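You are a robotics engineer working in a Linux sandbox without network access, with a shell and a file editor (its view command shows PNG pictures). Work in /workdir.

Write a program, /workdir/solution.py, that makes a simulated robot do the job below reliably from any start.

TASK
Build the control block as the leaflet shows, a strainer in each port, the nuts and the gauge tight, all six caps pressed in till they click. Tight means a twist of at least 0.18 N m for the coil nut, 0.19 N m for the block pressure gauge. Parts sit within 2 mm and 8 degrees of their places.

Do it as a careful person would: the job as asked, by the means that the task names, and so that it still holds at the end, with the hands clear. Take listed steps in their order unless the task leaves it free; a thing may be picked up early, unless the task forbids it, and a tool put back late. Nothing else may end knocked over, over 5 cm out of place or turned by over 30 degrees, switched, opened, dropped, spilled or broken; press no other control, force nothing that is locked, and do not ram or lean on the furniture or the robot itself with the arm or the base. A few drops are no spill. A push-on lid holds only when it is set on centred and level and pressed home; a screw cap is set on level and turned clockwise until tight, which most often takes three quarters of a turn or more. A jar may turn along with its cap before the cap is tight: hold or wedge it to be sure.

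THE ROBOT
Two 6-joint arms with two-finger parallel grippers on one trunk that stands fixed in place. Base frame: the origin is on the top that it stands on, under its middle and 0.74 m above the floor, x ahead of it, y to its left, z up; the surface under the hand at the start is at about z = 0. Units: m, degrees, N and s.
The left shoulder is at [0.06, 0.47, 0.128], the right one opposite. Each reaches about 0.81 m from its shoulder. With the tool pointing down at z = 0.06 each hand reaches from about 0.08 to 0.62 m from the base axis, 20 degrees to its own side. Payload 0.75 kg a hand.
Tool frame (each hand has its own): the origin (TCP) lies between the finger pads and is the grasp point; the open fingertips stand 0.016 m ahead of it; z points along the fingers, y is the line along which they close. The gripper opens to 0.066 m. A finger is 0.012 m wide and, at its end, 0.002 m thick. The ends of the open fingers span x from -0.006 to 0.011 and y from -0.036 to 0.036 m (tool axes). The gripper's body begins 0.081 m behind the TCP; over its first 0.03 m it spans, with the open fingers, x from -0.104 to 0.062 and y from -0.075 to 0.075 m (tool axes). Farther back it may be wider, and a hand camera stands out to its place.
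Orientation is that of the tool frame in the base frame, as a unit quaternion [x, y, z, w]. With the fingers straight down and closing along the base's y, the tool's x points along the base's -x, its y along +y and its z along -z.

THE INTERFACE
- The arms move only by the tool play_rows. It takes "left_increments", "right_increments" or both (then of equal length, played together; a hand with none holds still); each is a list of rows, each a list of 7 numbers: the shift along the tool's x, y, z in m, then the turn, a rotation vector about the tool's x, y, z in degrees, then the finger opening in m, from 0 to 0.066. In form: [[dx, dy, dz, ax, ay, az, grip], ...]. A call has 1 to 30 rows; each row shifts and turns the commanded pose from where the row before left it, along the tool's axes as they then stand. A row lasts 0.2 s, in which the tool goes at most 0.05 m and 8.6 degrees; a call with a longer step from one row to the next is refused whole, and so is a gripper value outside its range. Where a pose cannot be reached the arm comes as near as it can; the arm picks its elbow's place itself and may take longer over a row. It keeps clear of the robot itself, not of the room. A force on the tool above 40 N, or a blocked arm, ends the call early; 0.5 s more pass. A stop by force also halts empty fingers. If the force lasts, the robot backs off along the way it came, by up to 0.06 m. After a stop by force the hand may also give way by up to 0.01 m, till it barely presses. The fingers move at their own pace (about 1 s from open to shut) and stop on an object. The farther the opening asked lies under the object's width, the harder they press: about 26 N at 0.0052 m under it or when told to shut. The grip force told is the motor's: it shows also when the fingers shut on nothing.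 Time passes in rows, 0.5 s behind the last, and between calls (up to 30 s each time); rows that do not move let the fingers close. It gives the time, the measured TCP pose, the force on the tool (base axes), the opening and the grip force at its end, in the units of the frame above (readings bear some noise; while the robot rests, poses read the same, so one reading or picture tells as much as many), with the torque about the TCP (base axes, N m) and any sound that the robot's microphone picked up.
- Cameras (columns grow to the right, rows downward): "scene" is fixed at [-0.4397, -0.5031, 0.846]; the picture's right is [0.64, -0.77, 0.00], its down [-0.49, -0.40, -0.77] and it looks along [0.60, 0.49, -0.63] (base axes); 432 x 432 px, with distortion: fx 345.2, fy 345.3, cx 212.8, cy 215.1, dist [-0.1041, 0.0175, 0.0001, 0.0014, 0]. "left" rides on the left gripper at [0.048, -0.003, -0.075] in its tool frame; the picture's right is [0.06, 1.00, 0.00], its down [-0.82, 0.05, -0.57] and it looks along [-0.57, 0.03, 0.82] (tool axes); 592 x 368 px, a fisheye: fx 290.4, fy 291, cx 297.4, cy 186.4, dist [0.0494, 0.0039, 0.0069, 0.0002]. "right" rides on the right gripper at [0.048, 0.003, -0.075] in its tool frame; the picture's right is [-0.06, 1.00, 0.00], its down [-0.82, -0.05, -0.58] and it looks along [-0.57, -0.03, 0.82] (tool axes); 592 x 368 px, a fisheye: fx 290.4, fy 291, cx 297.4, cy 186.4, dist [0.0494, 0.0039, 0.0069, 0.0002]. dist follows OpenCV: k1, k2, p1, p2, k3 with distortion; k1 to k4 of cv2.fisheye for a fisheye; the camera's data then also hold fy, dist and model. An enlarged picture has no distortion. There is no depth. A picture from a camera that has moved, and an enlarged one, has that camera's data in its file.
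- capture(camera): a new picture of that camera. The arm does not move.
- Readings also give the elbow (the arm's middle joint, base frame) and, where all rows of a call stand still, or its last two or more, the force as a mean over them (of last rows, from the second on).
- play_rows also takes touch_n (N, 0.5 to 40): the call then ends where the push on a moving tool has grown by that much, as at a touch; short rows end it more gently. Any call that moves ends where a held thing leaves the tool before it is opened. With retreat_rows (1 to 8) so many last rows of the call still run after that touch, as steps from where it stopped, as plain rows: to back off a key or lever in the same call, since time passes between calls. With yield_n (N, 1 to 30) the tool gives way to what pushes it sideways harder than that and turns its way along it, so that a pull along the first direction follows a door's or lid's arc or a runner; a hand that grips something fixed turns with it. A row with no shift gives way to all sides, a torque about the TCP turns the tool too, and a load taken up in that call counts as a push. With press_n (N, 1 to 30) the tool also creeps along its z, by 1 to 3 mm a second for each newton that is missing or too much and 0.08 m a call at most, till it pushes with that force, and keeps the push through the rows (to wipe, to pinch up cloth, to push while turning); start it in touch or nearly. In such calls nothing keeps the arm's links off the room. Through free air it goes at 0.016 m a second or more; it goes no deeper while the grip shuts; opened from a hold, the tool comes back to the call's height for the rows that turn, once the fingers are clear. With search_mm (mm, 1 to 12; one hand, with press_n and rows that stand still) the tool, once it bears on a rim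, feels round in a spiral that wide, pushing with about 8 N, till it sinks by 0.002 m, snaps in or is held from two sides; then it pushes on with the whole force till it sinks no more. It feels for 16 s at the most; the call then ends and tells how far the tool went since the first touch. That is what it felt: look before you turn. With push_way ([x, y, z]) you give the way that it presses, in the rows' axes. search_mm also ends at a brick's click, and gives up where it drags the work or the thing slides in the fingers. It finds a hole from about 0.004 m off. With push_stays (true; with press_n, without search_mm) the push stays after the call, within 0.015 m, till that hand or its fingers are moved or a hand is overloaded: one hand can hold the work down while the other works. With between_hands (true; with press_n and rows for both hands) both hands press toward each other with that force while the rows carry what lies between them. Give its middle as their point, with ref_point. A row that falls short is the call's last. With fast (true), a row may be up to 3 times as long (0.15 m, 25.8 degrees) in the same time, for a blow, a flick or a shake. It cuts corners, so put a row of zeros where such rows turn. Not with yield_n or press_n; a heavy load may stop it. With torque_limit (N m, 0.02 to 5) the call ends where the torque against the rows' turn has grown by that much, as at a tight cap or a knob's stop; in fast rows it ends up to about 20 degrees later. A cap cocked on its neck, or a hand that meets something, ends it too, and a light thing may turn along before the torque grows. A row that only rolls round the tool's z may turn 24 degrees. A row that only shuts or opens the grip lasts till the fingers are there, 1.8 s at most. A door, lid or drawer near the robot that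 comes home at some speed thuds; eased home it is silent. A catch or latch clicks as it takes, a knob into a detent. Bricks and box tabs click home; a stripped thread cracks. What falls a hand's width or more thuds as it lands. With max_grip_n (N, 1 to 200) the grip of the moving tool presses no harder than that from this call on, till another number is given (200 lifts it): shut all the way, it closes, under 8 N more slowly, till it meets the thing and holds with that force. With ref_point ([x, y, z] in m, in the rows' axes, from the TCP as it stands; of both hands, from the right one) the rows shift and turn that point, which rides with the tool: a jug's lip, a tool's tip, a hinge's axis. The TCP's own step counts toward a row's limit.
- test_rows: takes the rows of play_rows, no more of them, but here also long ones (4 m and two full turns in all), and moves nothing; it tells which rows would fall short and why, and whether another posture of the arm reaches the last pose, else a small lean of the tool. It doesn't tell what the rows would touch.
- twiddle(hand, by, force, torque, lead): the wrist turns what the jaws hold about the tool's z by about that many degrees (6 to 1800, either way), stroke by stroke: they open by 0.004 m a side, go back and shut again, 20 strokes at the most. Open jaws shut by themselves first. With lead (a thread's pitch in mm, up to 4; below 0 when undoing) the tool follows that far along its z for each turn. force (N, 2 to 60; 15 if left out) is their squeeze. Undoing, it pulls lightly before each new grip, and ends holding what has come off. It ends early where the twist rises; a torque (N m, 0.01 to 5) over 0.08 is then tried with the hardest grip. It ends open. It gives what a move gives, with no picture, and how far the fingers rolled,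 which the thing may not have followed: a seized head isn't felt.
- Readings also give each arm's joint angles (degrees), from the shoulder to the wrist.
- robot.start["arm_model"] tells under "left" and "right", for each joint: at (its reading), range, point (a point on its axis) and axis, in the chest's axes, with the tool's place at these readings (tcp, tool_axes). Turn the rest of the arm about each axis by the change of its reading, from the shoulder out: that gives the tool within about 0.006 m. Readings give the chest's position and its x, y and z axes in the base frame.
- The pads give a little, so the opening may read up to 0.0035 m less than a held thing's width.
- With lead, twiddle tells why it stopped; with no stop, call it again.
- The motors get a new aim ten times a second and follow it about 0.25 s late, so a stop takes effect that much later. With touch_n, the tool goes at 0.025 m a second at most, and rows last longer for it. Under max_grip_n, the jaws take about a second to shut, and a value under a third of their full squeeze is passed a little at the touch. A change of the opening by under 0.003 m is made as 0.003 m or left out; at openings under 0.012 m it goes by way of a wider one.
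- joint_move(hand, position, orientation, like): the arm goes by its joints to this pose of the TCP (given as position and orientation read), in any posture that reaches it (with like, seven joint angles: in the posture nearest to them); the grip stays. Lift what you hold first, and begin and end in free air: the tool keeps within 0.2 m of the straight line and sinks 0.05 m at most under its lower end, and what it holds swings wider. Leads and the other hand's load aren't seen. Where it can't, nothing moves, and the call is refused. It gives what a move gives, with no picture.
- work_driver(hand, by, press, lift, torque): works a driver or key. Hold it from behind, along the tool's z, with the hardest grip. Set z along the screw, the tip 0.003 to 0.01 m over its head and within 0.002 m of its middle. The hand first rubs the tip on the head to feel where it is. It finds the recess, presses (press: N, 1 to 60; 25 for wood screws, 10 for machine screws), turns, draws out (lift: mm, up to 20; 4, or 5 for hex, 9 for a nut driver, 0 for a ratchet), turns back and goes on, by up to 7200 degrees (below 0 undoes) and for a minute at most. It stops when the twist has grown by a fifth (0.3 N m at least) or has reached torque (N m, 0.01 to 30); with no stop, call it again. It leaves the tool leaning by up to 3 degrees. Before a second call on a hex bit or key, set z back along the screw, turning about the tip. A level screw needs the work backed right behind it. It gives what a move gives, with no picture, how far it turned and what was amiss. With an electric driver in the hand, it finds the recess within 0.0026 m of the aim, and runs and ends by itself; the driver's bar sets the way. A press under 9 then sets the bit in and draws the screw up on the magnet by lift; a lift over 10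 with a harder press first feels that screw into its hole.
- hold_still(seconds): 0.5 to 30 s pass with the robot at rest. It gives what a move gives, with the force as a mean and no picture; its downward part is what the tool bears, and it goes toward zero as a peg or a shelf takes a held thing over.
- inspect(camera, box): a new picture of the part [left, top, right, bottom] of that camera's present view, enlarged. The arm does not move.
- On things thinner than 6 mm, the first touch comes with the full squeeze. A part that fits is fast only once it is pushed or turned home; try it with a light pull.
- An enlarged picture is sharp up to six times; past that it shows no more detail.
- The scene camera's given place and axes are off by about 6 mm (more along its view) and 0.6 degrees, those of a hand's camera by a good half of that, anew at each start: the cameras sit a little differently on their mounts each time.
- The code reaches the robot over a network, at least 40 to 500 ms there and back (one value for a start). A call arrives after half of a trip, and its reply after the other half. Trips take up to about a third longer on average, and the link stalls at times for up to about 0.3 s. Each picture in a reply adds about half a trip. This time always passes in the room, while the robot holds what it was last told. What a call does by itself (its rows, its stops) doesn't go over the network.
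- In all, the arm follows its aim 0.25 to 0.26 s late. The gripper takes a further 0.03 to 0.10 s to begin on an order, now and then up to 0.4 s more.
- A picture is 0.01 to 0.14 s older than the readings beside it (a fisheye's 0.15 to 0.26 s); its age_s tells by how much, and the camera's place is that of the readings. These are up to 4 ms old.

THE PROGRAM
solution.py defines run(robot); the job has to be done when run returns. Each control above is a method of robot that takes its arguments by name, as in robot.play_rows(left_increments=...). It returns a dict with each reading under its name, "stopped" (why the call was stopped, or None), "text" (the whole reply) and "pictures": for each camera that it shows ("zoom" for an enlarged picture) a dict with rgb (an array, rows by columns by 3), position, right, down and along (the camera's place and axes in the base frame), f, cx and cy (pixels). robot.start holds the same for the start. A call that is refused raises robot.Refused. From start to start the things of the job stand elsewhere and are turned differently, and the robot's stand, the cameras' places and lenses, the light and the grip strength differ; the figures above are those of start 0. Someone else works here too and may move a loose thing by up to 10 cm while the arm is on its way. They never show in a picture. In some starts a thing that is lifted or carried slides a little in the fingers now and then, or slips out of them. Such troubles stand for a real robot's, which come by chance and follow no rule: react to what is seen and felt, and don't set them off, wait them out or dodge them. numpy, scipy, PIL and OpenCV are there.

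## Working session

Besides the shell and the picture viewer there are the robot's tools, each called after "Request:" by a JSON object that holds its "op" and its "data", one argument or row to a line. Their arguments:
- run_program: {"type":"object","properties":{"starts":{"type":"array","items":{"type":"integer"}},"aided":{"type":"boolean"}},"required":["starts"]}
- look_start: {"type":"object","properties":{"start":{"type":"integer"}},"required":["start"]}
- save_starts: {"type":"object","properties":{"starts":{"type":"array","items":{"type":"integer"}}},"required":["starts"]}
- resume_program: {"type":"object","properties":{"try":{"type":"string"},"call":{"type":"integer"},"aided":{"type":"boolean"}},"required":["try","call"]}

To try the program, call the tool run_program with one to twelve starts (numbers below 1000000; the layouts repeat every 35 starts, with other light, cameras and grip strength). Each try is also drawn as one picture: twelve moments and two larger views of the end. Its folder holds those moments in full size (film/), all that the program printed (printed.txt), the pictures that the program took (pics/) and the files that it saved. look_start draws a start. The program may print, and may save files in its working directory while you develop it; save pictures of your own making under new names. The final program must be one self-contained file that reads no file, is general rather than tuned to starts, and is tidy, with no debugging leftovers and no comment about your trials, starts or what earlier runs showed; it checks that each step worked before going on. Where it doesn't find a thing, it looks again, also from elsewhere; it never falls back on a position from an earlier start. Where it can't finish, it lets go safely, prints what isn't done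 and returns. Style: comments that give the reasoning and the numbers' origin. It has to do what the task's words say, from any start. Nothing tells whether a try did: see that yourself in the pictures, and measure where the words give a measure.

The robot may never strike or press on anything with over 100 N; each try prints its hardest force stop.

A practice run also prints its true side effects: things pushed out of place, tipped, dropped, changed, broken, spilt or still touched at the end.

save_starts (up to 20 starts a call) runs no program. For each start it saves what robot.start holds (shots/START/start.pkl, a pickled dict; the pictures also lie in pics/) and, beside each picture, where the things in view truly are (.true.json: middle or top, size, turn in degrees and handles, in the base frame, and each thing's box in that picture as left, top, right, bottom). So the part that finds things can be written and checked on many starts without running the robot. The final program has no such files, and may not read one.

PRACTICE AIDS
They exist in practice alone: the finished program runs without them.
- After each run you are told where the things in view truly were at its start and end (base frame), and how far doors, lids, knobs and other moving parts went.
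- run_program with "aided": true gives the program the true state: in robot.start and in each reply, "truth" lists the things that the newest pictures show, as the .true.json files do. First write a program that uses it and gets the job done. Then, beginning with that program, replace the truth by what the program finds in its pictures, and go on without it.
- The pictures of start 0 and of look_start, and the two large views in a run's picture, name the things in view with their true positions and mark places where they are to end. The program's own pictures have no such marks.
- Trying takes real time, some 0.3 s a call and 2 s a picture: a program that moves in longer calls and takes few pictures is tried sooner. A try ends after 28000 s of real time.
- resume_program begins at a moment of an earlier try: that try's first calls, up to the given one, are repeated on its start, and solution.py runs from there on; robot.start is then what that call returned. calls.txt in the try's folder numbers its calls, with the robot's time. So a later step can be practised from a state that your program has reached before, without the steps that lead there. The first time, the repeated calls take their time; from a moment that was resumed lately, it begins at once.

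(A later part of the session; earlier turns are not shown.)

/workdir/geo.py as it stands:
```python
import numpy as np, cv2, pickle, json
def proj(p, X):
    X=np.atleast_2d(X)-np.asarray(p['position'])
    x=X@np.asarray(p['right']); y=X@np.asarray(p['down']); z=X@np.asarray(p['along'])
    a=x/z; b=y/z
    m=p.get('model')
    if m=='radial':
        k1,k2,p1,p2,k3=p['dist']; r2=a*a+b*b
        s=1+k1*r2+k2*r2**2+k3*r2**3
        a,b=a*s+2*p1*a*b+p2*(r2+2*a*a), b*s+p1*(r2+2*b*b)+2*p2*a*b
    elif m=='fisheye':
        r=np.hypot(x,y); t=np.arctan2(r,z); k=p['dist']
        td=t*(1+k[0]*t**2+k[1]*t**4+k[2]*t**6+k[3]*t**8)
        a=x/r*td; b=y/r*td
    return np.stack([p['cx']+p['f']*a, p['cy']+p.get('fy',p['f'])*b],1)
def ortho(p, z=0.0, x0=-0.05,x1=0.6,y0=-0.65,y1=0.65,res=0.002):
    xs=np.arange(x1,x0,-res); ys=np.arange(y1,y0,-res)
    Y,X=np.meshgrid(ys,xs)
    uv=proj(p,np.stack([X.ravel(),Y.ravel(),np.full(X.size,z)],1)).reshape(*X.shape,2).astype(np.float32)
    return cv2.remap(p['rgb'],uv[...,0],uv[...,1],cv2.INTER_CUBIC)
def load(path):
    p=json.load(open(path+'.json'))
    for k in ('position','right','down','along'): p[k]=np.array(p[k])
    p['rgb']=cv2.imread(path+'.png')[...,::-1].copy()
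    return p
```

View /workdir/tmp/a.png

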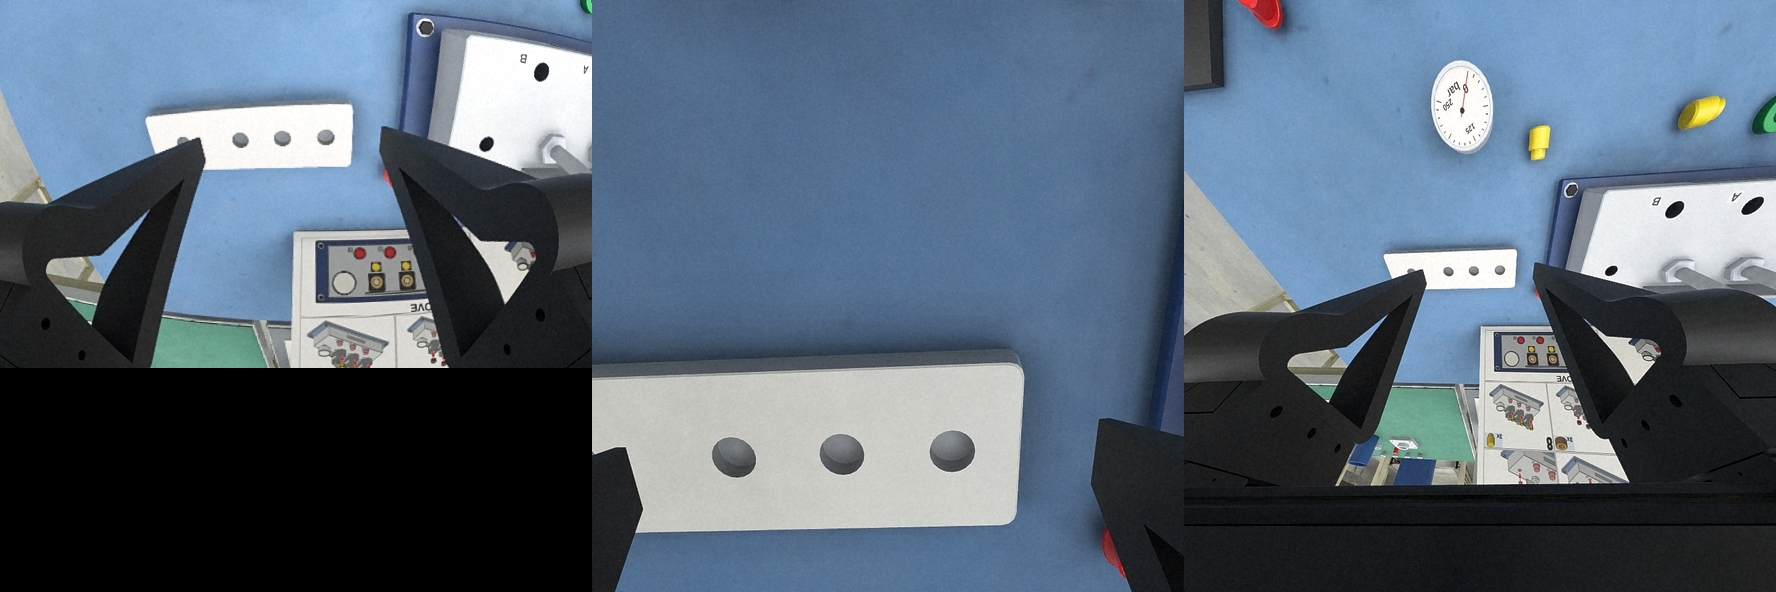

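```bash
cd /workdir; mkdir -p dev; mv geo.py dev/
cat > dev/kin.py <<'EOF'
import numpy as np
from scipy.spatial.transform import Rotation as Rot
SIDE={'left':-1.0,'right':1.0}
UPPER=np.hypot(0.3,0.06); UOFF=np.arctan2(0.06,0.3); FORE=0.3; HAND=0.1997
def rx(a): c,s=np.cos(a),np.sin(a); return np.array([[1,0,0],[0,c,-s],[0,s,c]])
def ry(a): c,s=np.cos(a),np.sin(a); return np.array([[c,0,s],[0,1,0],[-s,0,c]])
def rz(a): c,s=np.cos(a),np.sin(a); return np.array([[c,-s,0],[s,c,0],[0,0,1]])
def shoulder(h): return np.array([0.06,-0.47*SIDE[h],0.128])
def q_of(h,j):
    s=SIDE[h]; return np.radians([s*j[0],j[1],j[3],s*j[4],j[5],s*j[6]])
def fk(h,q):
    A=rz(q[0]); e=shoulder(h)+A@ry(q[1]+UOFF)@[0,0,UPPER]
    B=A@ry(q[1]+q[2]); w=e+B[:,2]*FORE
    R=B@rz(q[3])@ry(q[4])@rz(q[5])
    return w+R[:,2]*HAND,R
def ik(h,p,R):
    w=p-R[:,2]*HAND-shoulder(h); a=np.arctan2(w[1],w[0]); r=np.hypot(w[0],w[1]); d=np.hypot(r,w[2])
    c=(d*d-UPPER**2-FORE**2)/(2*UPPER*FORE)
    if abs(c)>1: return None
    b=np.arccos(c); up=np.arctan2(r,w[2])-np.arctan2(FORE*np.sin(b),UPPER+FORE*np.cos(b))
    q1=up-UOFF; q2=b+UOFF
    M=(rz(a)@ry(q1+q2)).T@R
    return np.array([a,q1,q2,np.arctan2(M[1,2],M[0,2]),np.arccos(np.clip(M[2,2],-1,1)),np.arctan2(M[2,1],-M[2,0])])
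DOWN=ry(np.pi)
def down(yaw_deg,lean=0): return rz(np.radians(yaw_deg))@ry(np.pi-np.radians(lean))
def rv(R): return Rot.from_matrix(R).as_rotvec()
def Rv(v): return Rot.from_rotvec(v).as_matrix()
class Arm:
    def __init__(s,robot,h,log):
        s.robot=robot; s.h=h; s.log=log; s.read(robot.start); s.P=s.p.copy(); s.C=s.R.copy(); s.g=0.066
    def read(s,r):
        h=s.h; s.r=r; s.p=np.array(r[h+'_position']); s.R=Rot.from_quat(r[h+'_orientation']).as_matrix(); s.q=q_of(h,r[h+'_joint angles'])
        s.F=np.array(r.get(h+'_mean force',r[h+'_wrist_force'])); s.w=r[h+'_gripper_width']
    def play(s,poses,g=None,**k):
        if g is not None: s.g=g
        rows=[]
        for p,R in poses:
            rows.append([*(s.C.T@(p-s.P)),*np.degrees(rv(s.C.T@R)),s.g]); s.P=p.copy(); s.C=R.copy()
        for i in range(0,len(rows),30):
            r=s.robot.play_rows(**{s.h+'_increments':[list(map(float,x)) for x in rows[i:i+30]]},**k); s.read(r)
            if r['stopped']: print('STOP',r['stopped']); break
        s.log.append(dict(h=s.h,P=s.P,C=s.C,r={k:v for k,v in r.items() if k!='pictures'}))
        return r
    def line(s,p,R,step=0.03,astep=7):
        p=np.array(p,float); v=rv(s.C.T@R); n=int(max(1,np.ceil(np.linalg.norm(p-s.P)/step),np.ceil(np.degrees(np.linalg.norm(v))/astep)))
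        return [(s.P+(p-s.P)*i/n,s.C@Rv(v*i/n)) for i in range(1,n+1)]
    def go(s,p,R,g=None,step=0.03,**k):
        L=s.line(p,R,step); return s.play(L+[L[-1]]*(0 if k else 2),g,**k)
    def look(s,box=(148,36,444,332)):
        r=s.robot.inspect(camera=s.h,box=list(box)); p=r['pictures']['zoom']
        s.log.append(dict(h=s.h,pic=p,P=s.P,C=s.C,p=s.p,R=s.R,q=s.q,w=s.w)); return p
EOF
python3 - <<'EOF'
import sys; sys.path.insert(0,'/workdir/dev')
from kin import *; import pickle
np.set_printoptions(precision=4,suppress=True)
for i in (0,2,7):
    s=pickle.load(open(f'/workdir/shots/{i}/start.pkl','rb'))
    for h in SIDE:
        q=q_of(h,s['arm_model'][h]['at']); p,R=fk(h,q); R0=Rot.from_quat(s[h+'_orientation']).as_matrix()
        print(p-s[h+'_position'],np.degrees(rv(R.T@R0)),np.degrees(ik(h,np.array(s[h+'_position']),R0)-q))
EOF
cat > solution.py <<'EOF'
import sys; sys.path.insert(0,'/workdir/dev')
from kin import *
import pickle,time
def run(robot):
    log=[]; t0=time.time()
    A=Arm(robot,'right',log); L=Arm(robot,'left',log)
    M=(148,36,444,332); W=(96,0,496,368); Z=(226,100,366,240)
    for b in ([190,140,270,220],[230,180,310,260],[200,170,272,242]):
        log.append(dict(h='scene',pic=robot.inspect(camera='scene',box=b)['pictures']['zoom']))
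    A.go([0.28,-0.2,0.22],down(0))
    for p,yaw,lean in [((0.30,0.0,0.19),0,10),((0.30,-0.02,0.17),60,15),((0.27,-0.02,0.16),90,20),((0.22,0.0,0.14),30,25),((0.31,-0.09,0.16),120,10),((0.28,-0.08,0.15),0,0),((0.25,-0.05,0.14),-40,0)]:
        A.go(p,down(yaw,lean)); A.look(W)
    A.go([0.25,-0.18,0.2],down(0))
    # gauge, yellow cap, red cap, rack
    A.go([0.215,-0.19,0.09],down(0)); A.look(M)
    A.go([0.20,-0.16,0.08],down(60,35)); A.look(M)
    A.go([0.225,-0.119,0.07],down(0)); A.look(Z)
    A.go([0.2,-0.2,0.15],down(0))
    A.go([0.113,-0.241,0.10],down(60,0))
    A.go([0.113,-0.241,0.04],down(60,35)); A.look(Z)
    A.go([0.2,-0.241,0.15],down(60,0))
    A.go([0.35,-0.25,0.06],down(0,0)); A.look(M)
    A.go([0.3,-0.3,0.25],down(0,0))
    L.go([0.3,0.3,0.25],down(0))
    for p,yaw,lean in [((0.30,0.08,0.19),0,10),((0.30,0.1,0.17),-60,15),((0.27,0.1,0.16),-90,20),((0.33,0.12,0.18),-120,10)]:
        L.go(p,down(yaw,lean)); L.look(W)
    L.go([0.252,0.368,0.16],down(0))
    L.go([0.252,0.368,0.07],down(0)); L.look(M)
    L.go([0.252,0.368,0.07],down(-60,30)); L.look(M)
    L.go([0.252,0.368,0.07],down(-120,30)); L.look(M)
    L.go([0.238,0.189,0.1],down(-60,0))
    L.go([0.238,0.189,0.04],down(-60,10)); L.look(Z)
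    L.go([0.216,0.096,0.1],down(-90,0))
    L.go([0.21,0.096,0.04],down(-90,10)); L.look(Z)
    L.go([0.138,0.073,0.1],down(-90,0))
    L.go([0.138,0.073,0.04],down(-90,20)); L.look(Z)
    L.go([0.2,0.2,0.2],down(-60,0))
    pickle.dump(log,open('log.pkl','wb')); print('real',time.time()-t0)
EOF
```

```text
[ 0.0002 -0.0002 -0.0001] [-0.0226 -0.0983  0.0149] [-0.0461 -0.097   0.115   0.0912 -0.0633 -0.0122]
[ 0.0001  0.0005 -0.0001] [ 0.0215 -0.0376  0.0636] [-0.009  -0.1152  0.1449 -0.0466 -0.0302  0.038 ]
[ 0.0004 -0.0002 -0.0001] [-0.0499 -0.0365 -0.0638] [-0.0142 -0.0959  0.0991  0.0587 -0.0238 -0.0694]
[ 0.0002 -0.      0.0003] [-0.0072 -0.0633  0.0622] [ 0.0002 -0.1004  0.1415  0.0079 -0.1044  0.0649]
[ 0.0002 -0.0003 -0.    ] [ 0.0146 -0.0029 -0.0381] [ 0.0127 -0.0915  0.1276 -0.0069 -0.0493 -0.0271]
[ 0.0002  0.0002 -0.0002] [ 0.0466 -0.0336  0.0232] [ 0.0294 -0.0632  0.0572 -0.0572  0.0224  0.0349]
```

Request:
{"op": "run_program", "data": {
  "starts": [2],
  "aided": true
}}

```text
start 2: the program ran to its end; ended at 95 s after 59 calls; force stops 1, the hardest at 48 N; side effects: none; picture: runs/004_start2/film.png
truly, at the start (base frame, m): coil spacer middle [0.081, 0.049, 0.005], turned 117.0 degrees; valve coil middle [0.352, 0.28, 0.022], turned -152.0 degrees; port strainer middle [0.413, 0.119, 0.011], turned -99.0 degrees; coil spacer middle [0.216, 0.096, 0.005], turned 148.0 degrees; valve coil middle [0.252, 0.368, 0.022], turned 60.0 degrees; port strainer middle [0.138, 0.073, 0.011], turned 159.0 degrees; coil spacer middle [0.27, 0.535, 0.005], turned 59.0 degrees; valve coil middle [0.433, 0.523, 0.022], turned 19.0 degrees; port strainer middle [0.447, -0.064, 0.011], turned -7.0 degrees; coil nut middle [0.238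, 0.189, 0.007], turned -116.0 degrees; terminal cap middle [0.422, 0.059, 0.01], turned -38.0 degrees; block port cap middle [0.401, -0.089, 0.012], turned -136.0 degrees; coil nut middle [0.264, 0.305, 0.007], turned 172.0 degrees; terminal cap middle [0.225, -0.119, 0.01], turned 1.0 degrees; block port cap middle [0.113, -0.241, 0.012], turned -104.0 degrees; coil nut middle [0.127, 0.279, 0.007], turned 157.0 degrees
truly, at the end (base frame, m): coil spacer middle [0.081, 0.049, 0.005], turned 117.0 degrees; valve coil middle [0.352, 0.28, 0.022], turned -152.0 degrees; port strainer middle [0.413, 0.119, 0.011], turned -99.0 degrees; coil spacer middle [0.216, 0.096, 0.005], turned 148.0 degrees; valve coil middle [0.252, 0.368, 0.022], turned 60.0 degrees; port strainer middle [0.138, 0.073, 0.011], turned 159.0 degrees; coil spacer middle [0.27, 0.535, 0.005], turned 59.0 degrees; valve coil middle [0.433, 0.523, 0.022], turned 19.0 degrees; port strainer middle [0.447, -0.064, 0.011], turned -7.0 degrees; coil nut middle [0.238, 0.189, 0.007], turned -116.0 degrees; terminal cap middle [0.422, 0.059, 0.01], turned -38.0 degrees; block port cap middle [0.401, -0.089, 0.012], turned -136.0 degrees; coil nut middle [0.264, 0.305, 0.007], turned 172.0 degrees; terminal cap middle [0.225, -0.119, 0.01], turned 1.0 degrees; block port cap middle [0.113, -0.241, 0.012], turned -104.0 degrees; coil nut middle [0.127, 0.279, 0.007], turned 157.0 degrees
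STOP stopped in row 4 (left hand): the force on the tool passed its limit at 48 N (the readings are from after the stop); the commanded pose is now the measured one
real 82.2803943157196
```

```bash
cd /workdir; python3 - <<'EOF'
import pickle,cv2,numpy as np
log=pickle.load(open('runs/004_start2/log.pkl','rb'))
pics=[e for e in log if 'pic' in e]
print(len(pics))
for i,e in enumerate(log):
    if 'r' in e and e['r']['stopped']: print(i,e['P'],e['r']['left_position'],e['r']['left_wrist_force'])
ims=[]
for i,e in enumerate(pics[3:]):
    im=e['pic']['rgb'][...,::-1].copy(); cv2.putText(im,str(i+3),(5,25),0,0.9,(0,0,255),2); ims.append(cv2.resize(im,(480,480),interpolation=cv2.INTER_AREA))
while len(ims)%4: ims.append(ims[0]*0)
cv2.imwrite('tmp/a.png',np.vstack([np.hstack(ims[i:i+4]) for i in range(0,12,4)]))
cv2.imwrite('tmp/b.png',np.vstack([np.hstack(ims[i:i+4]) for i in range(12,len(ims),4)]))
EOF
```

```text
25
50 [0.238 0.189 0.04 ] [0.2395, 0.1912, 0.0714] [-4.7, 5.4, -1.4]
```

View /workdir/tmp/a.png

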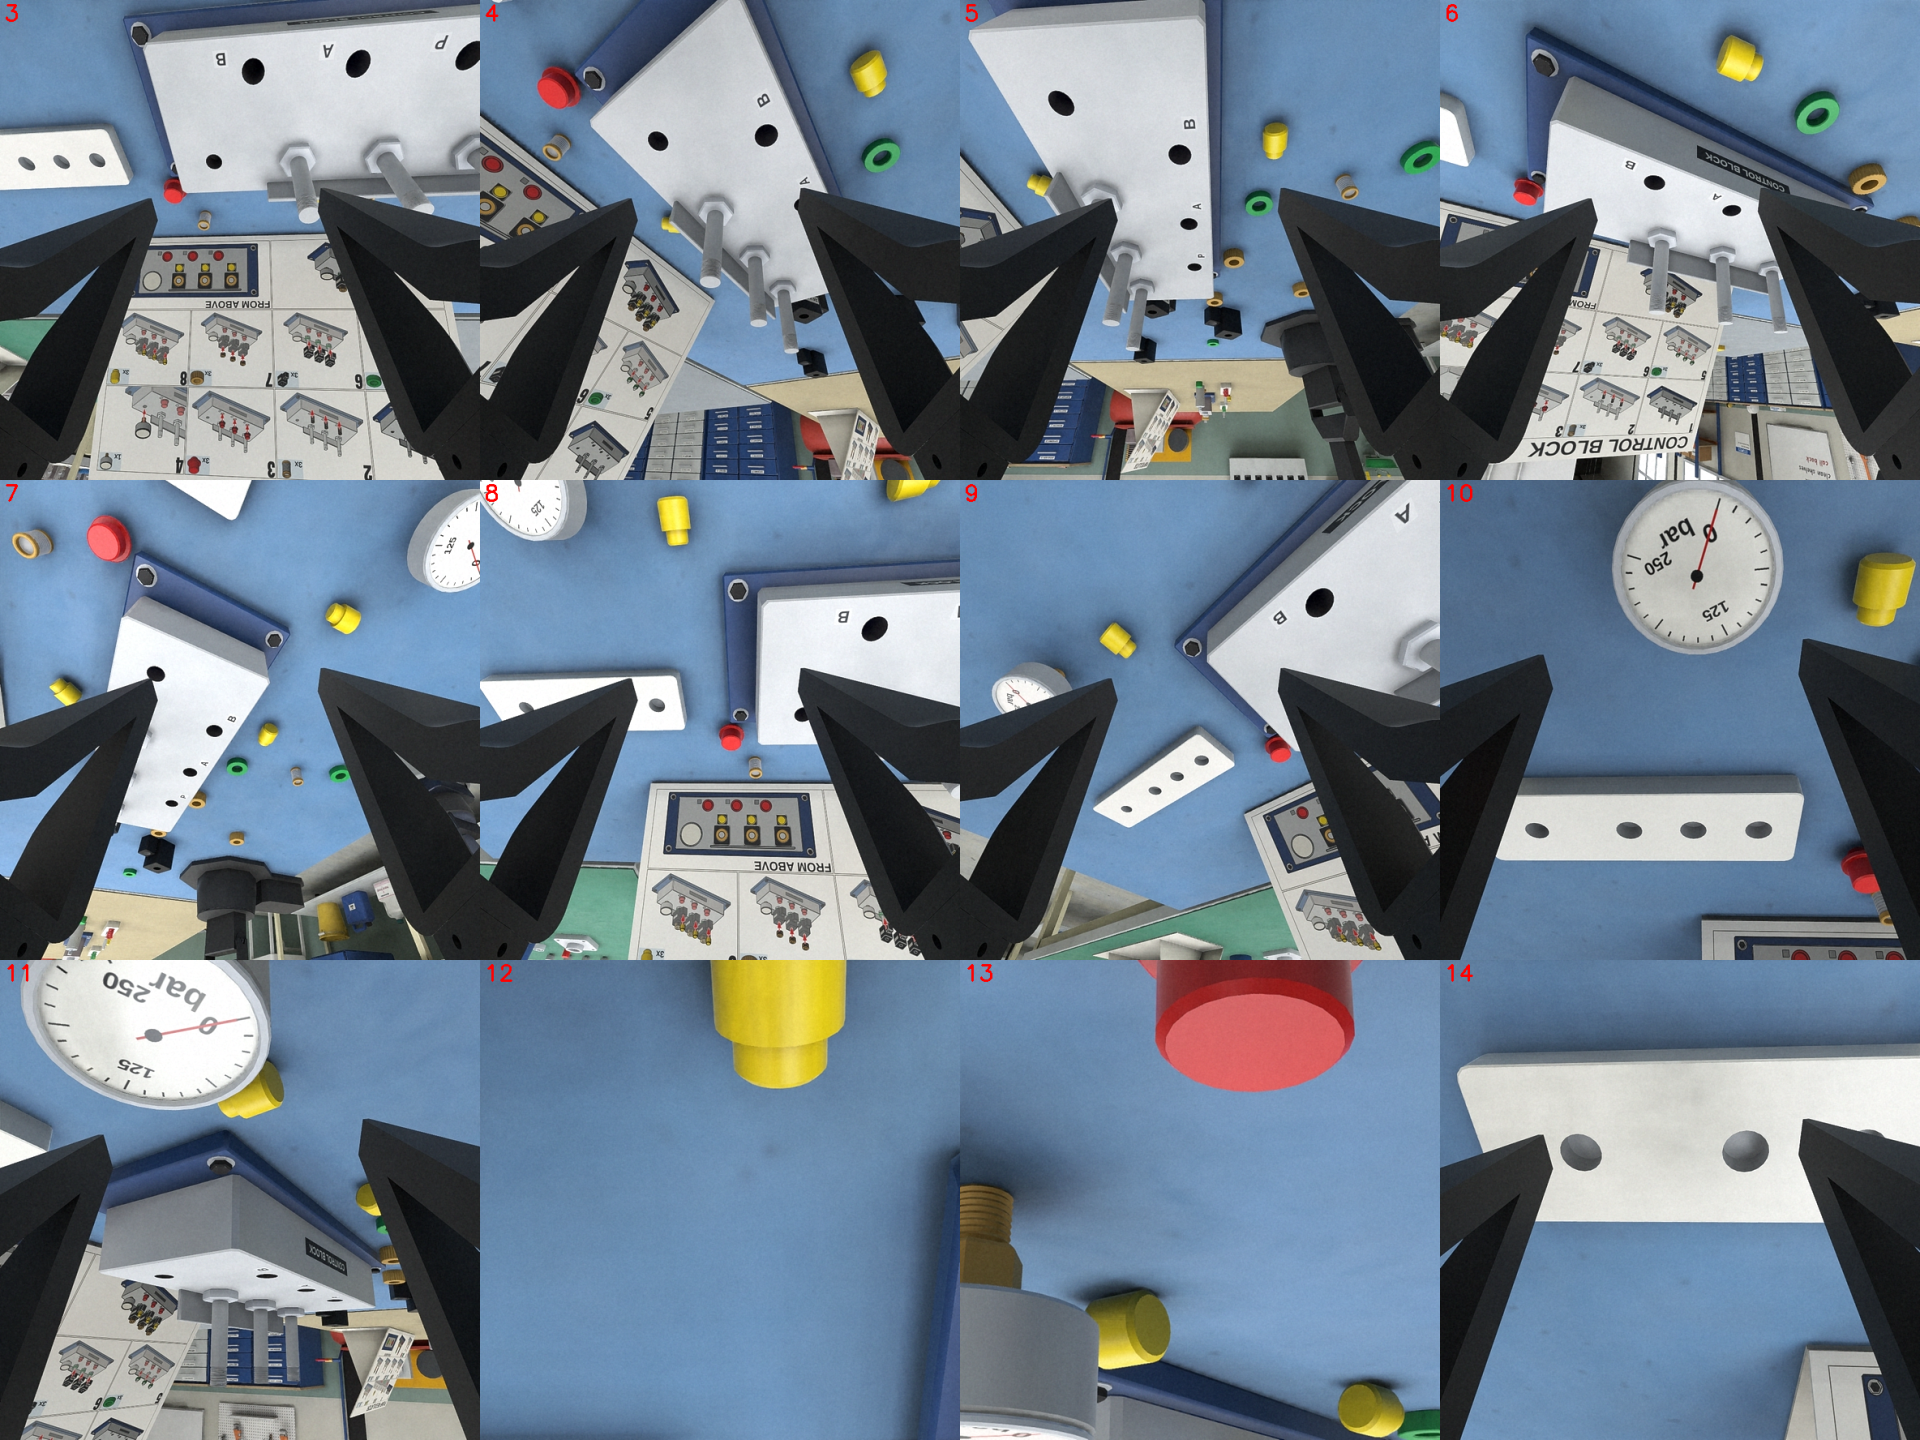

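View /workdir/tmp/b.png

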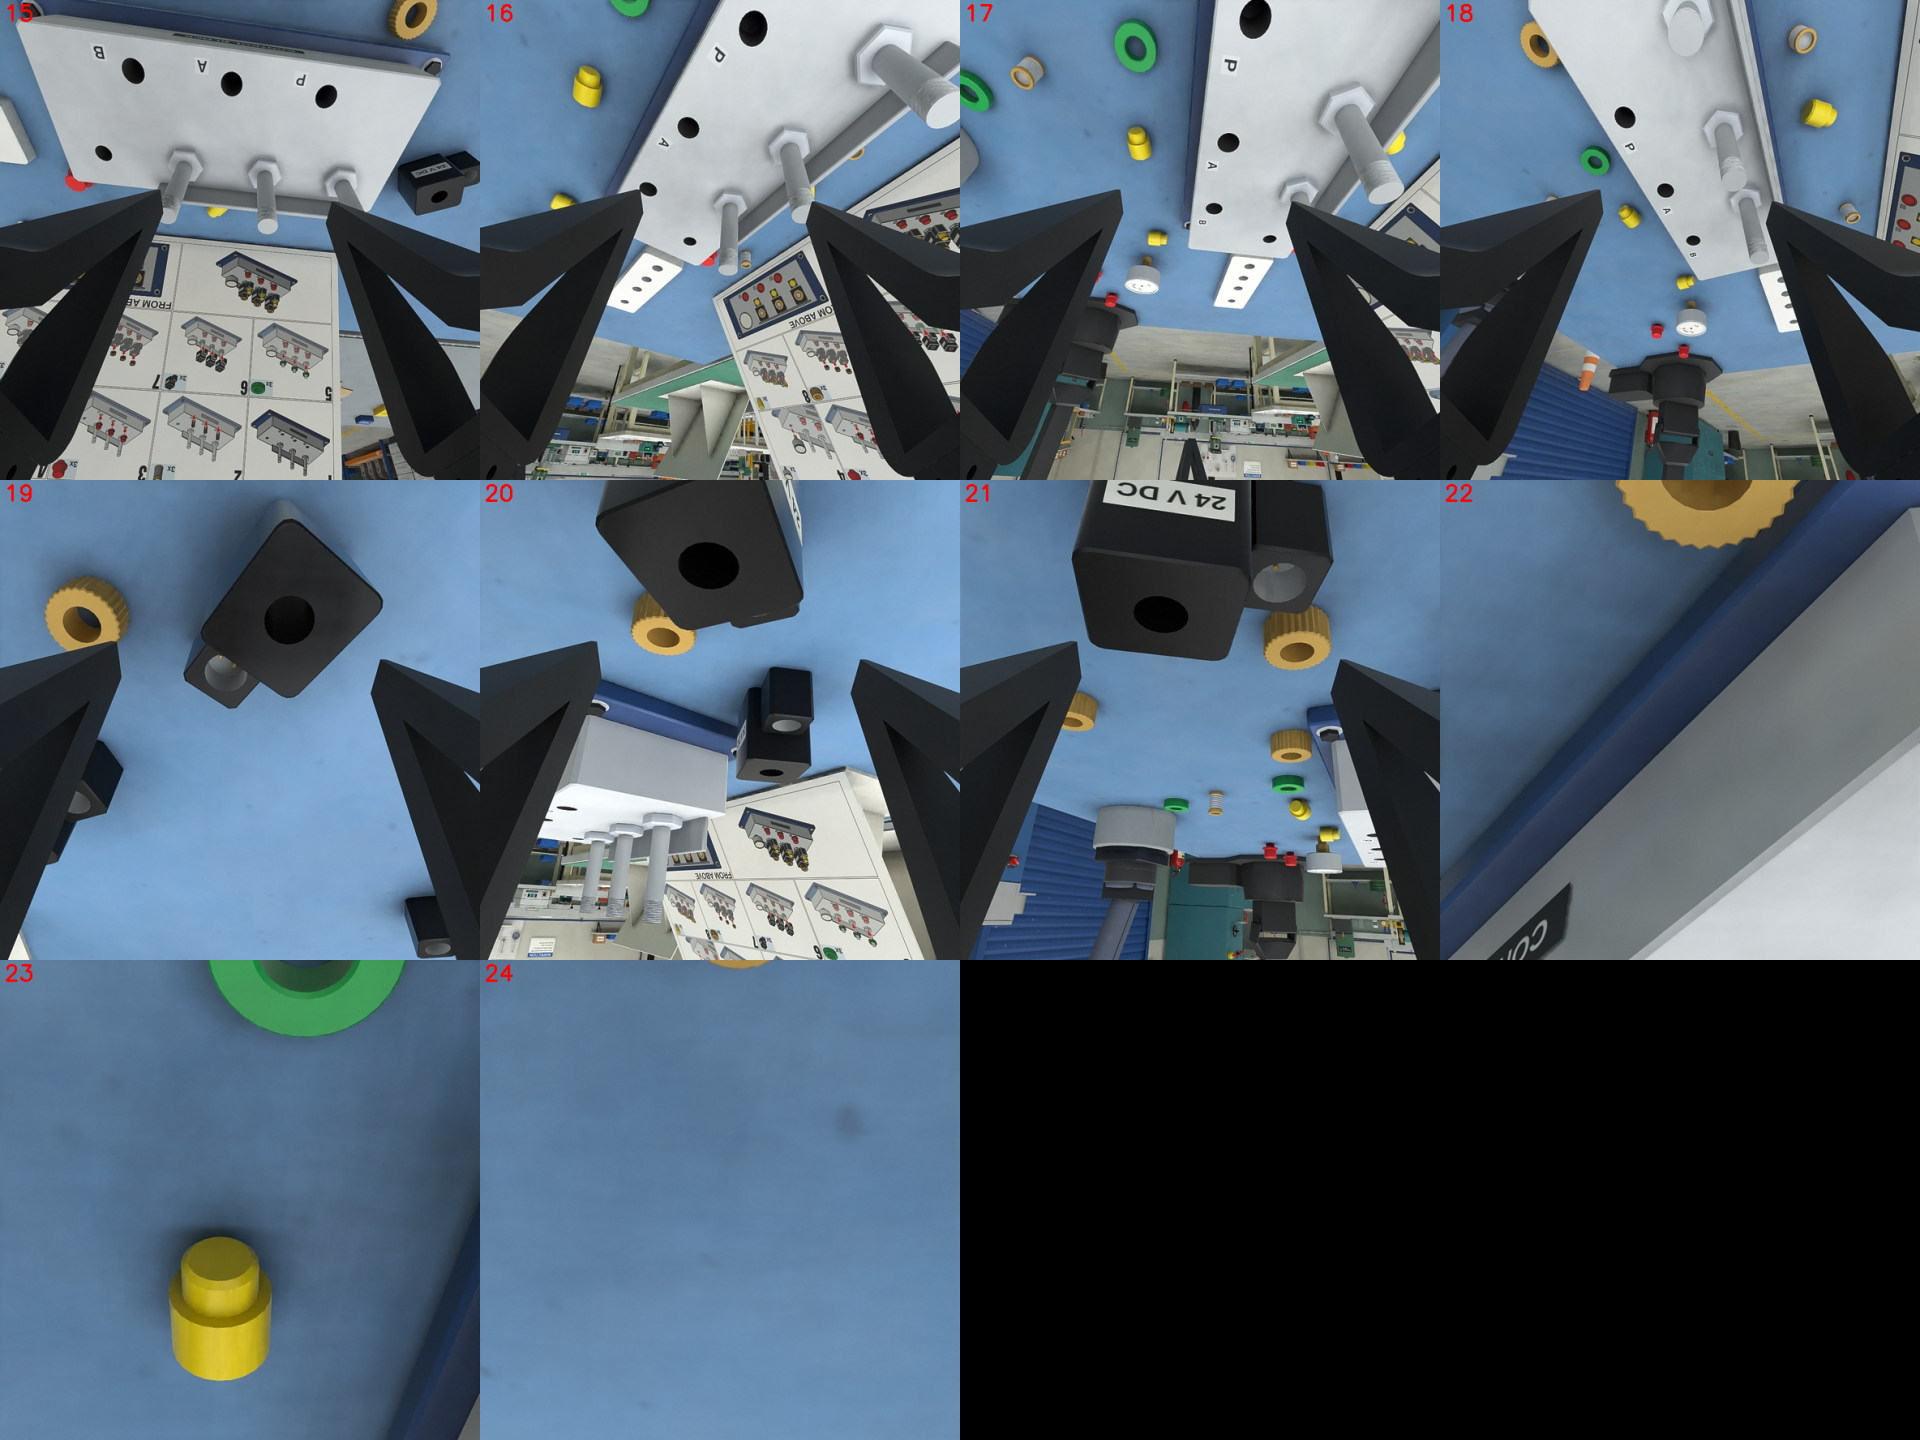

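```bash
cd /workdir; cat > dev/t1.py <<'EOF'
import sys; sys.path.insert(0,'/workdir/dev')
from geo import *
log=pickle.load(open('runs/004_start2/log.pkl','rb'))
pics=[e for e in log if 'pic' in e]
out=[]
for i in (3,15,6,11):
    im=pics[i]['pic']['rgb'][...,::-1].copy()
    im=cv2.resize(im[:400],None,fx=1.6,fy=1.6,interpolation=cv2.INTER_CUBIC)
    out.append(im)
cv2.imwrite('tmp/a.png',np.vstack([np.hstack(out[:2]),np.hstack(out[2:])]))
EOF
python3 dev/t1.py
```

```text
(no output)
```

View /workdir/tmp/a.png

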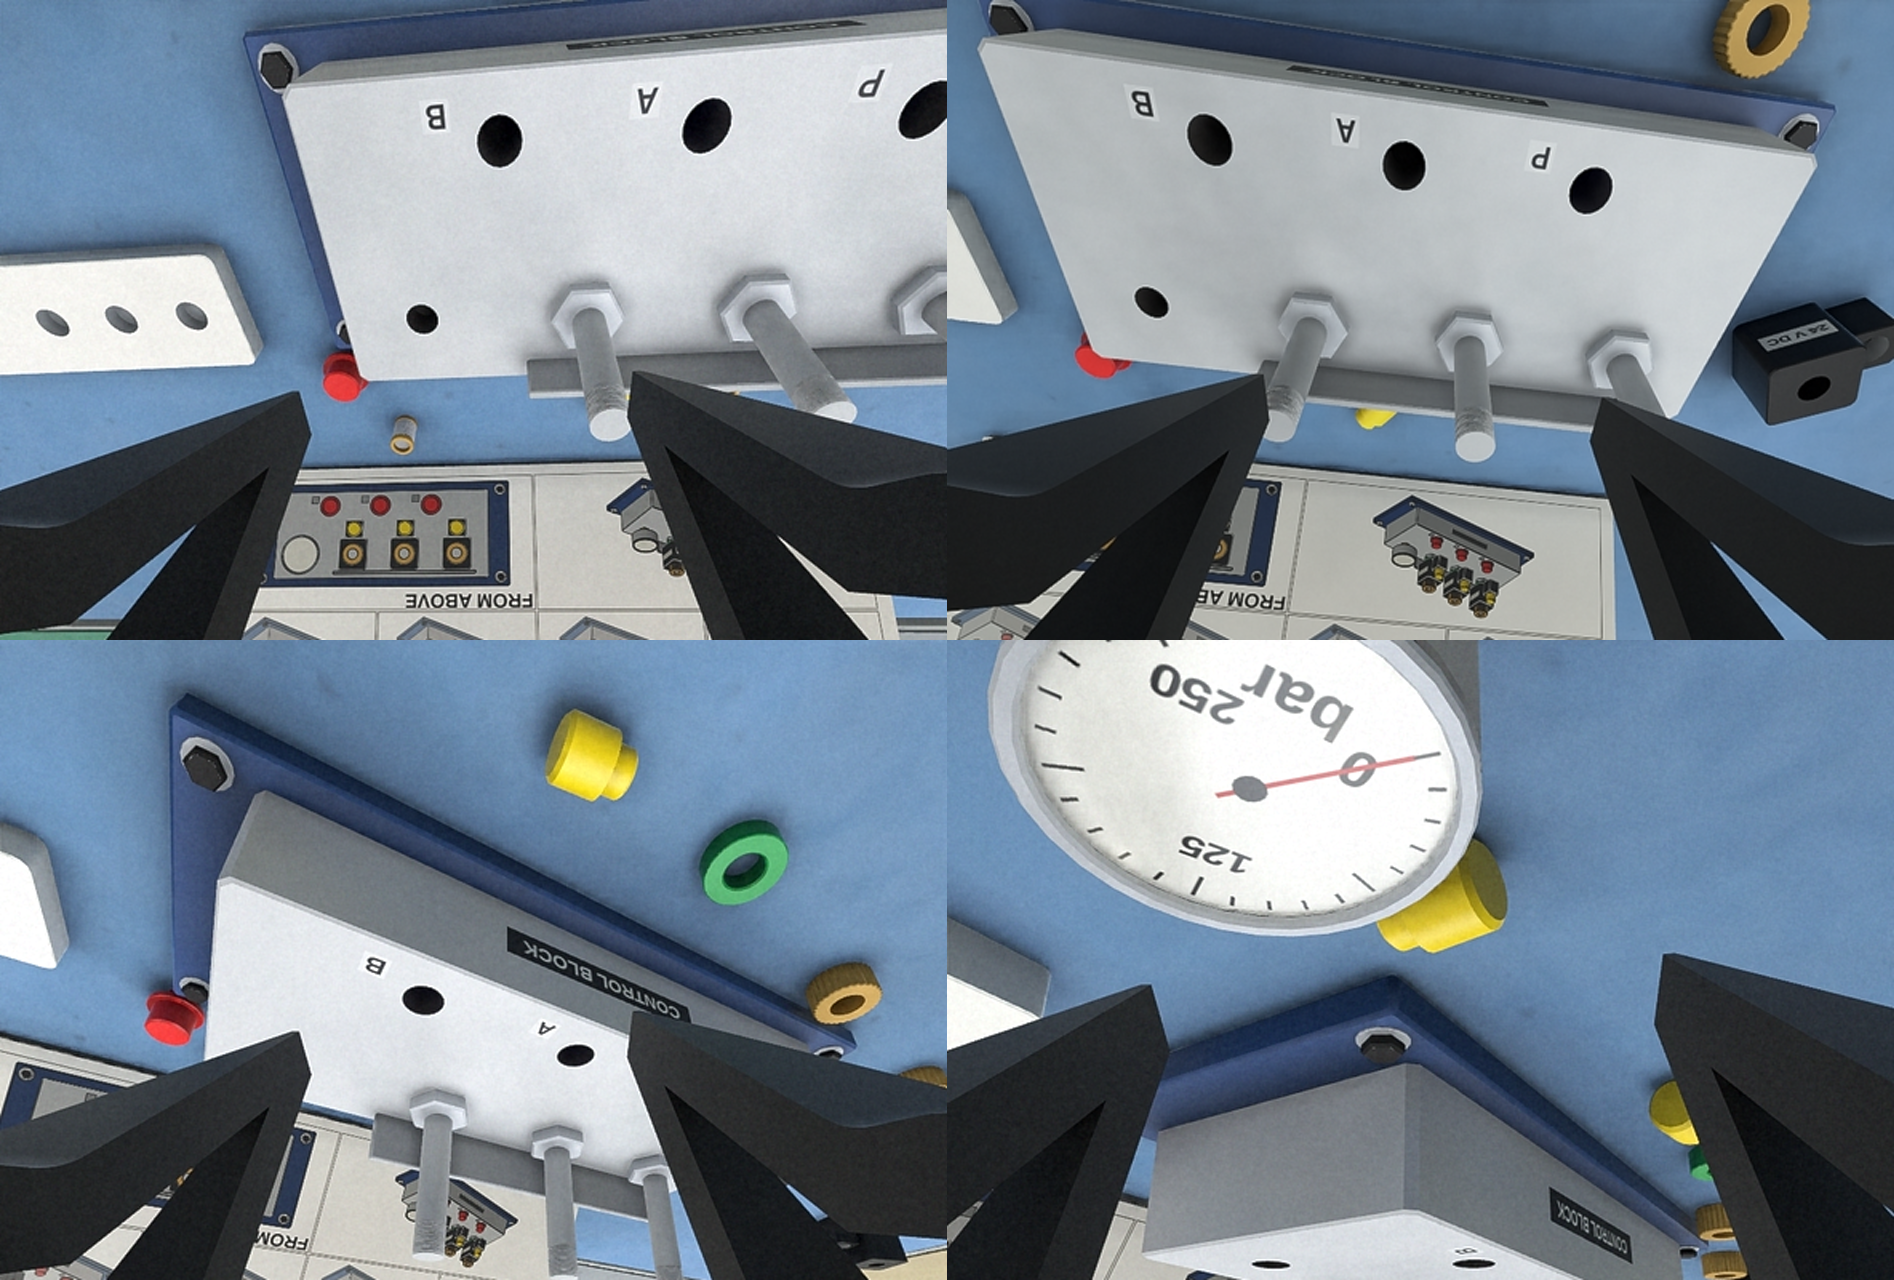

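```bash
cd /workdir; cat > dev/ba0.py <<'EOF'
import sys; sys.path.insert(0,'/workdir/dev')
from geo import *; from kin import *
from scipy.optimize import least_squares
np.set_printoptions(precision=1,suppress=True,linewidth=200)
log=pickle.load(open('runs/004_start2/log.pkl','rb'))
pics=[e for e in log if 'pic' in e]
obs=[]
def add(v,ox,oy,s,**k):
    for n,(x,y) in k.items(): obs.append((v,n,(x-ox+.5)*s-.5,(y-oy+.5)*s-.5))
add(3,0,0,1/1.6,B=(500,140),A=(707,125),G=(422,319),s3=(609,425),s2=(838,410),bnr=(275,69),cnr=(245,38),r1=(191,315),r2=(121,320),r3=(52,323),red=(342,382),st3=(403,442),rail=(528,396),railb=(528,360),h3=(587,314),h2=(757,308),tnr=(288,100),tfr=(360,380))
add(15,947,0,1/1.6,B=(1210,140),A=(1404,165),P=(1591,190),G=(1151,302),s3=(1281,426),s2=(1475,445),bnl=(1801,131),nut=(1770,33),cnl=(1834,110),bnr=(1004,18),h3=(1312,326),h2=(1469,344),h1=(1620,364),tnl=(1815,168),tnr=(980,45),tfl=(1676,415))
add(6,0,640,1/1.6,B=(423,1000),A=(575,1055),bnr=(203,770),sp=(743,868),nut=(848,1000),s3=(429,1256),red=(168,1028),cnr=(171,710),cnrb=(188,693),rail=(370,1155),railb=(372,1113),h3=(437,1114),h2=(556,1146),h1=(651,1176),tnr=(218,884))
s=592/480
add(4,480,0,s,G=(657,140),B=(766,135),s3=(711,283),s2=(758,322),s1=(792,348),red=(556,91),st3=(553,151),sp=(881,157),bfr=(594,78))
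add(5,960,0,s,G=(1061,103),B=(1180,154),A=(1189,224),P=(1194,267),sp=(1259,205),nut=(1233,262),st2=(1350,193),s3=(1111,322),s2=(1142,348),sp0=(1421,158))
add(7,0,480,s,G=(155,673),B=(214,731),A=(190,772),P=(172,804),bfr=(146,576),bnr=(274,639),red=(106,540),st3=(27,545),sp=(237,768),st2=(297,781))
add(8,480,480,s,B=(874,628),bnr=(738,591),bfr=(740,716),red=(731,740),st3=(755,773),r1=(657,705),cnr=(723,574))
add(9,960,480,s,B=(1320,602),bnr=(1192,648),r1=(1201,760),r2=(1177,776),r3=(1155,791),r4=(1126,809),red=(1279,752))
add(10,1440,480,592/480,r1=(1758,829),r2=(1693,830),r3=(1629,830),r4=(1537,830))
add(16,480,0,s,P=(752,28),A=(688,128),B=(648,189),G=(689,241),s1=(942,107),s2=(801,212),s3=(728,270))
add(17,960,0,s,P=(1255,18),A=(1228,142),B=(1214,208),G=(1269,239),s2=(1386,192),sp=(1135,46),st2=(1024,76),r1=(1248,267),r4=(1233,298))
add(18,1440,0,s,P=(1625,117),A=(1665,190),B=(1693,240),s1=(1684,38),s2=(1733,179),s3=(1759,256),sp=(1595,161),st1=(1802,40),st3=(1853,217))
fixed=dict(red=(.401,-.089,.024),st3=(.447,-.064,.022),st2=(.138,.073,.022),st1=(.413,.119,.022),sp=(.216,.096,.009),sp0=(.081,.049,.009),nut=(.238,.189,.014))
views=sorted({o[0] for o in obs}); names=sorted({o[1] for o in obs})
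zg=dict(s=.12,h=.06,r=.012,b=.012,c=.008)
def init(n):
    v,_,u,w=[o for o in obs if o[1]==n][0]; p=pics[v]['pic']
    d=p['along']+p['right']*(u-p['cx'])/p['f']+p['down']*(w-p['cy'])/p['f']
    z=fixed[n][2] if n in fixed else zg.get(n[0],.055)
    return p['position']+d*(z-p['position'][2])/d[2]
X0=np.array([init(n) for n in names])
def res(x):
    C=x[:6*len(views)].reshape(-1,6); X=x[6*len(views):].reshape(-1,3); r=[]
    for v,n,u,w in obs:
        c=C[views.index(v)]; p=pics[v]['pic']; R=Rv(c[3:])@np.stack([p['right'],p['down'],p['along']],1)
        y=(X[names.index(n)]-p['position']-c[:3])@R
        r+=[p['f']*y[0]/y[2]+p['cx']-u,p['f']*y[1]/y[2]+p['cy']-w]
    for n,f in fixed.items(): r+=list((X[names.index(n)]-f)/0.0004)
    for n in ('cnl',): r.append((X[names.index(n)][2]-X[names.index('cnr')][2])/0.0002)
    for n in ('tnl','tfl','tfr','tnr','A','P','G'): r.append((X[names.index(n)][2]-X[names.index('B')][2])/0.0002)
    for n in ('r2','r3','r4'): r.append((X[names.index(n)][2]-X[names.index('r1')][2])/0.0002)
    r+=list(C[:,:3].ravel()/0.02)+list(C[:,3:].ravel()/0.1)+list((X-X0).ravel()/0.1)
    return np.array(r)
o=least_squares(res,np.r_[np.zeros(6*len(views)),X0.ravel()],loss='soft_l1',x_scale=0.01)
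print('rms',np.sqrt(np.mean(o.fun[:2*len(obs)]**2)))
C=o.x[:6*len(views)].reshape(-1,6); X=o.x[6*len(views):].reshape(-1,3)
for n,x in zip(names,X): print(n,x*1000,end='; ')
print()
for v,c in zip(views,C):
    e=pics[v]; p=e['pic']; tcp=p['position']+c[:3]+Rv(c[3:])@(e['p']-p['position'])
    print(v,e['h'],'q',np.degrees(e['q']).round(),'dcam',c[:3]*1000,'dtcp',(tcp-e['p'])*1000,'drot base',np.degrees(c[3:]),'tool',np.degrees(e['R'].T@c[3:]))
pickle.dump((views,C,dict(zip(names,X))),open('tmp/ba0.pkl','wb'))
EOF
python3 dev/ba0.py
```

```text
rms 2.8211951474281656
A [284.3  66.7  58.9]; B [284.6   1.9  58.9]; G [345.8 -32.7  58.9]; P [283.9 131.6  58.8]; bfr [374.  -79.4  18.2]; bnl [264.8 223.6   5.4]; bnr [266.9 -79.6  17.8]; cnl [256.2 228.1  11.8]; cnr [257.7 -89.7  11.8]; cnrb [251.1 -85.4  11.5]; h1 [344.8 163.9  66.5]; h2 [345.   99.4  64.6]; h3 [344.6  34.1  65.1]; nut [237.8 189.2  14.1]; r1 [ 359.  -156.5   20.1]; r2 [ 359.8 -193.9   20.1]; r3 [ 359.8 -231.2   20.1]; r4 [ 359.8 -285.4   20.1]; rail [370.6  10.9  81.1]; railb [367.5  10.3  60.1]; red [400.8 -89.2  23.7]; s1 [342.4 163.2 130.6]; s2 [343.1  99.8 130.8]; s3 [344.   36.1 131.6]; sp [216.3  96.    8.9]; sp0 [80.8 49.   9.2]; st1 [412.8 119.1  21.9]; st2 [139.4  73.   21.9]; st3 [447.1 -64.   22.3]; tfl [371.9 204.7  58.9]; tfr [375.1 -66.2  58.9]; tnl [267.7 202.8  58.9]; tnr [269.3 -64.1  58.8]; 
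3 right q [ 66.  34.  48. -10.  95.  65.] dcam [-2.3  1.5  4.3] dtcp [-0.9 -0.4  5.9] drot base [-1.1 -1.4 -0.6] tool [ 1.2 -1.4  0.4]
4 right q [63. 22. 75. -2. 70.  3.] dcam [-4.6 -1.7  5.4] dtcp [-2.8 -3.6  4.9] drot base [-1.8 -1.7  0. ] tool [ 2.3  0.7 -0.6]
5 right q [ 62.  17.  84.  10.  63. -32.] dcam [ 31.9  -3.1 -19.7] dtcp [ 21.8  -2.1 -18. ] drot base [1.3 5.5 4. ] tool [-6.5 -1.3 -2.1]
6 right q [ 78.  18.  88. -22.  60.  56.] dcam [-2.3  1.7  4.5] dtcp [-1.   0.4  5.4] drot base [-1.4 -1.4 -0.2] tool [ 1.8 -0.5 -0.6]
7 right q [ 53.  17.  82.   8.  79. -69.] dcam [-0.2 -2.   7.5] dtcp [ 1.2 -5.   4.7] drot base [-2.5 -1.3  0.1] tool [-0.2  2.8 -0. ]
8 right q [60. 19. 80. -1. 82. 60.] dcam [1.5 1.2 4.6] dtcp [ 2.4 -0.8  5.4] drot base [-1.6 -0.7  0.2] tool [ 1.6 -0.7 -0.2]
9 right q [ 66.  22.  78.  -1.  81. 106.] dcam [-0.  -0.5  4.2] dtcp [ 2.4 -1.3  5.8] drot base [-0.8 -1.8  0.3] tool [-0.5 -1.9 -0.3]
10 right q [ 60.  -1. 118.  -1.  63.  61.] dcam [ 1.2 -3.2  3.9] dtcp [ 2.9 -2.6  5. ] drot base [-0.8 -1.3  1.8] tool [ 0.8 -1.3 -1.8]
15 left q [-62.  16.  77.   9.  83. -63.] dcam [-3.9 -6.4  5.4] dtcp [-4.4 -4.7  5. ] drot base [-1.9  0.2  3.7] tool [ 1.3  0.3 -4. ]
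16 left q [-57.   8.  93.  -0.  65.   3.] dcam [-3.1 -2.1  5.4] dtcp [-2.  -1.4  5.4] drot base [-1.3  1.9  3.3] tool [ 1.5 -0.1 -3.7]
17 left q [-56.   4. 101. -12.  59.  39.] dcam [-4.3 -0.1  4.3] dtcp [-1.9 -0.7  5.4] drot base [-0.9  1.5  3.1] tool [ 0.4 -0.9 -3.4]
18 left q [-49.  14.  81.  -9.  82.  72.] dcam [-5.1  1.7  6.8] dtcp [-2.1  0.1  7. ] drot base [-0.2  0.1  3.3] tool [-0.6 -0.2 -3.3]
```

```bash
cd /workdir; cat > solution.py <<'EOF'
import sys; sys.path.insert(0,'/workdir/dev')
from kin import *
from geo import proj
import pickle,time
def run(robot):
    log=[]; t0=time.time()
    A=Arm(robot,'right',log); L=Arm(robot,'left',log)
    sc=robot.start['pictures']['scene']
    def shot():
        c=proj(sc,A.p-A.R[:,2]*0.085)[0]; r=75
        p=robot.inspect(camera='scene',box=[int(c[0]-r),int(c[1]-r),int(c[0]+r),int(c[1]+r)])['pictures']['zoom']
        log.append(dict(h='scene',pic=p,p=A.p,R=A.R,w=A.w))
    P=np.array([0.27,-0.10,0.27])
    v=P-sc['position']; v/=np.linalg.norm(v)
    z=np.array([0.21,0.40,0]); z-=v*(z@v); z/=np.linalg.norm(z)
    x=-v; R0=np.stack([x,np.cross(z,x),z],1)
    A.go([0.3,-0.3,0.32],down(40))
    A.go(P,R0@rz(np.pi)) if False else None
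    A.go([0.27,-0.2,0.3],down(62,40))
    for a,g in ((180,0.066),(180,0.0),(90,0.066),(0+45,0.066),(10,0.066),(10,0.025)):
        A.go(P,R0@rz(np.radians(a)),g); A.go(P,A.C); A.go(P,A.C); shot(); A.look((96,0,496,368))
    pickle.dump(log,open('log.pkl','wb')); print('real',time.time()-t0)
EOF
```

```text
(no output)
```

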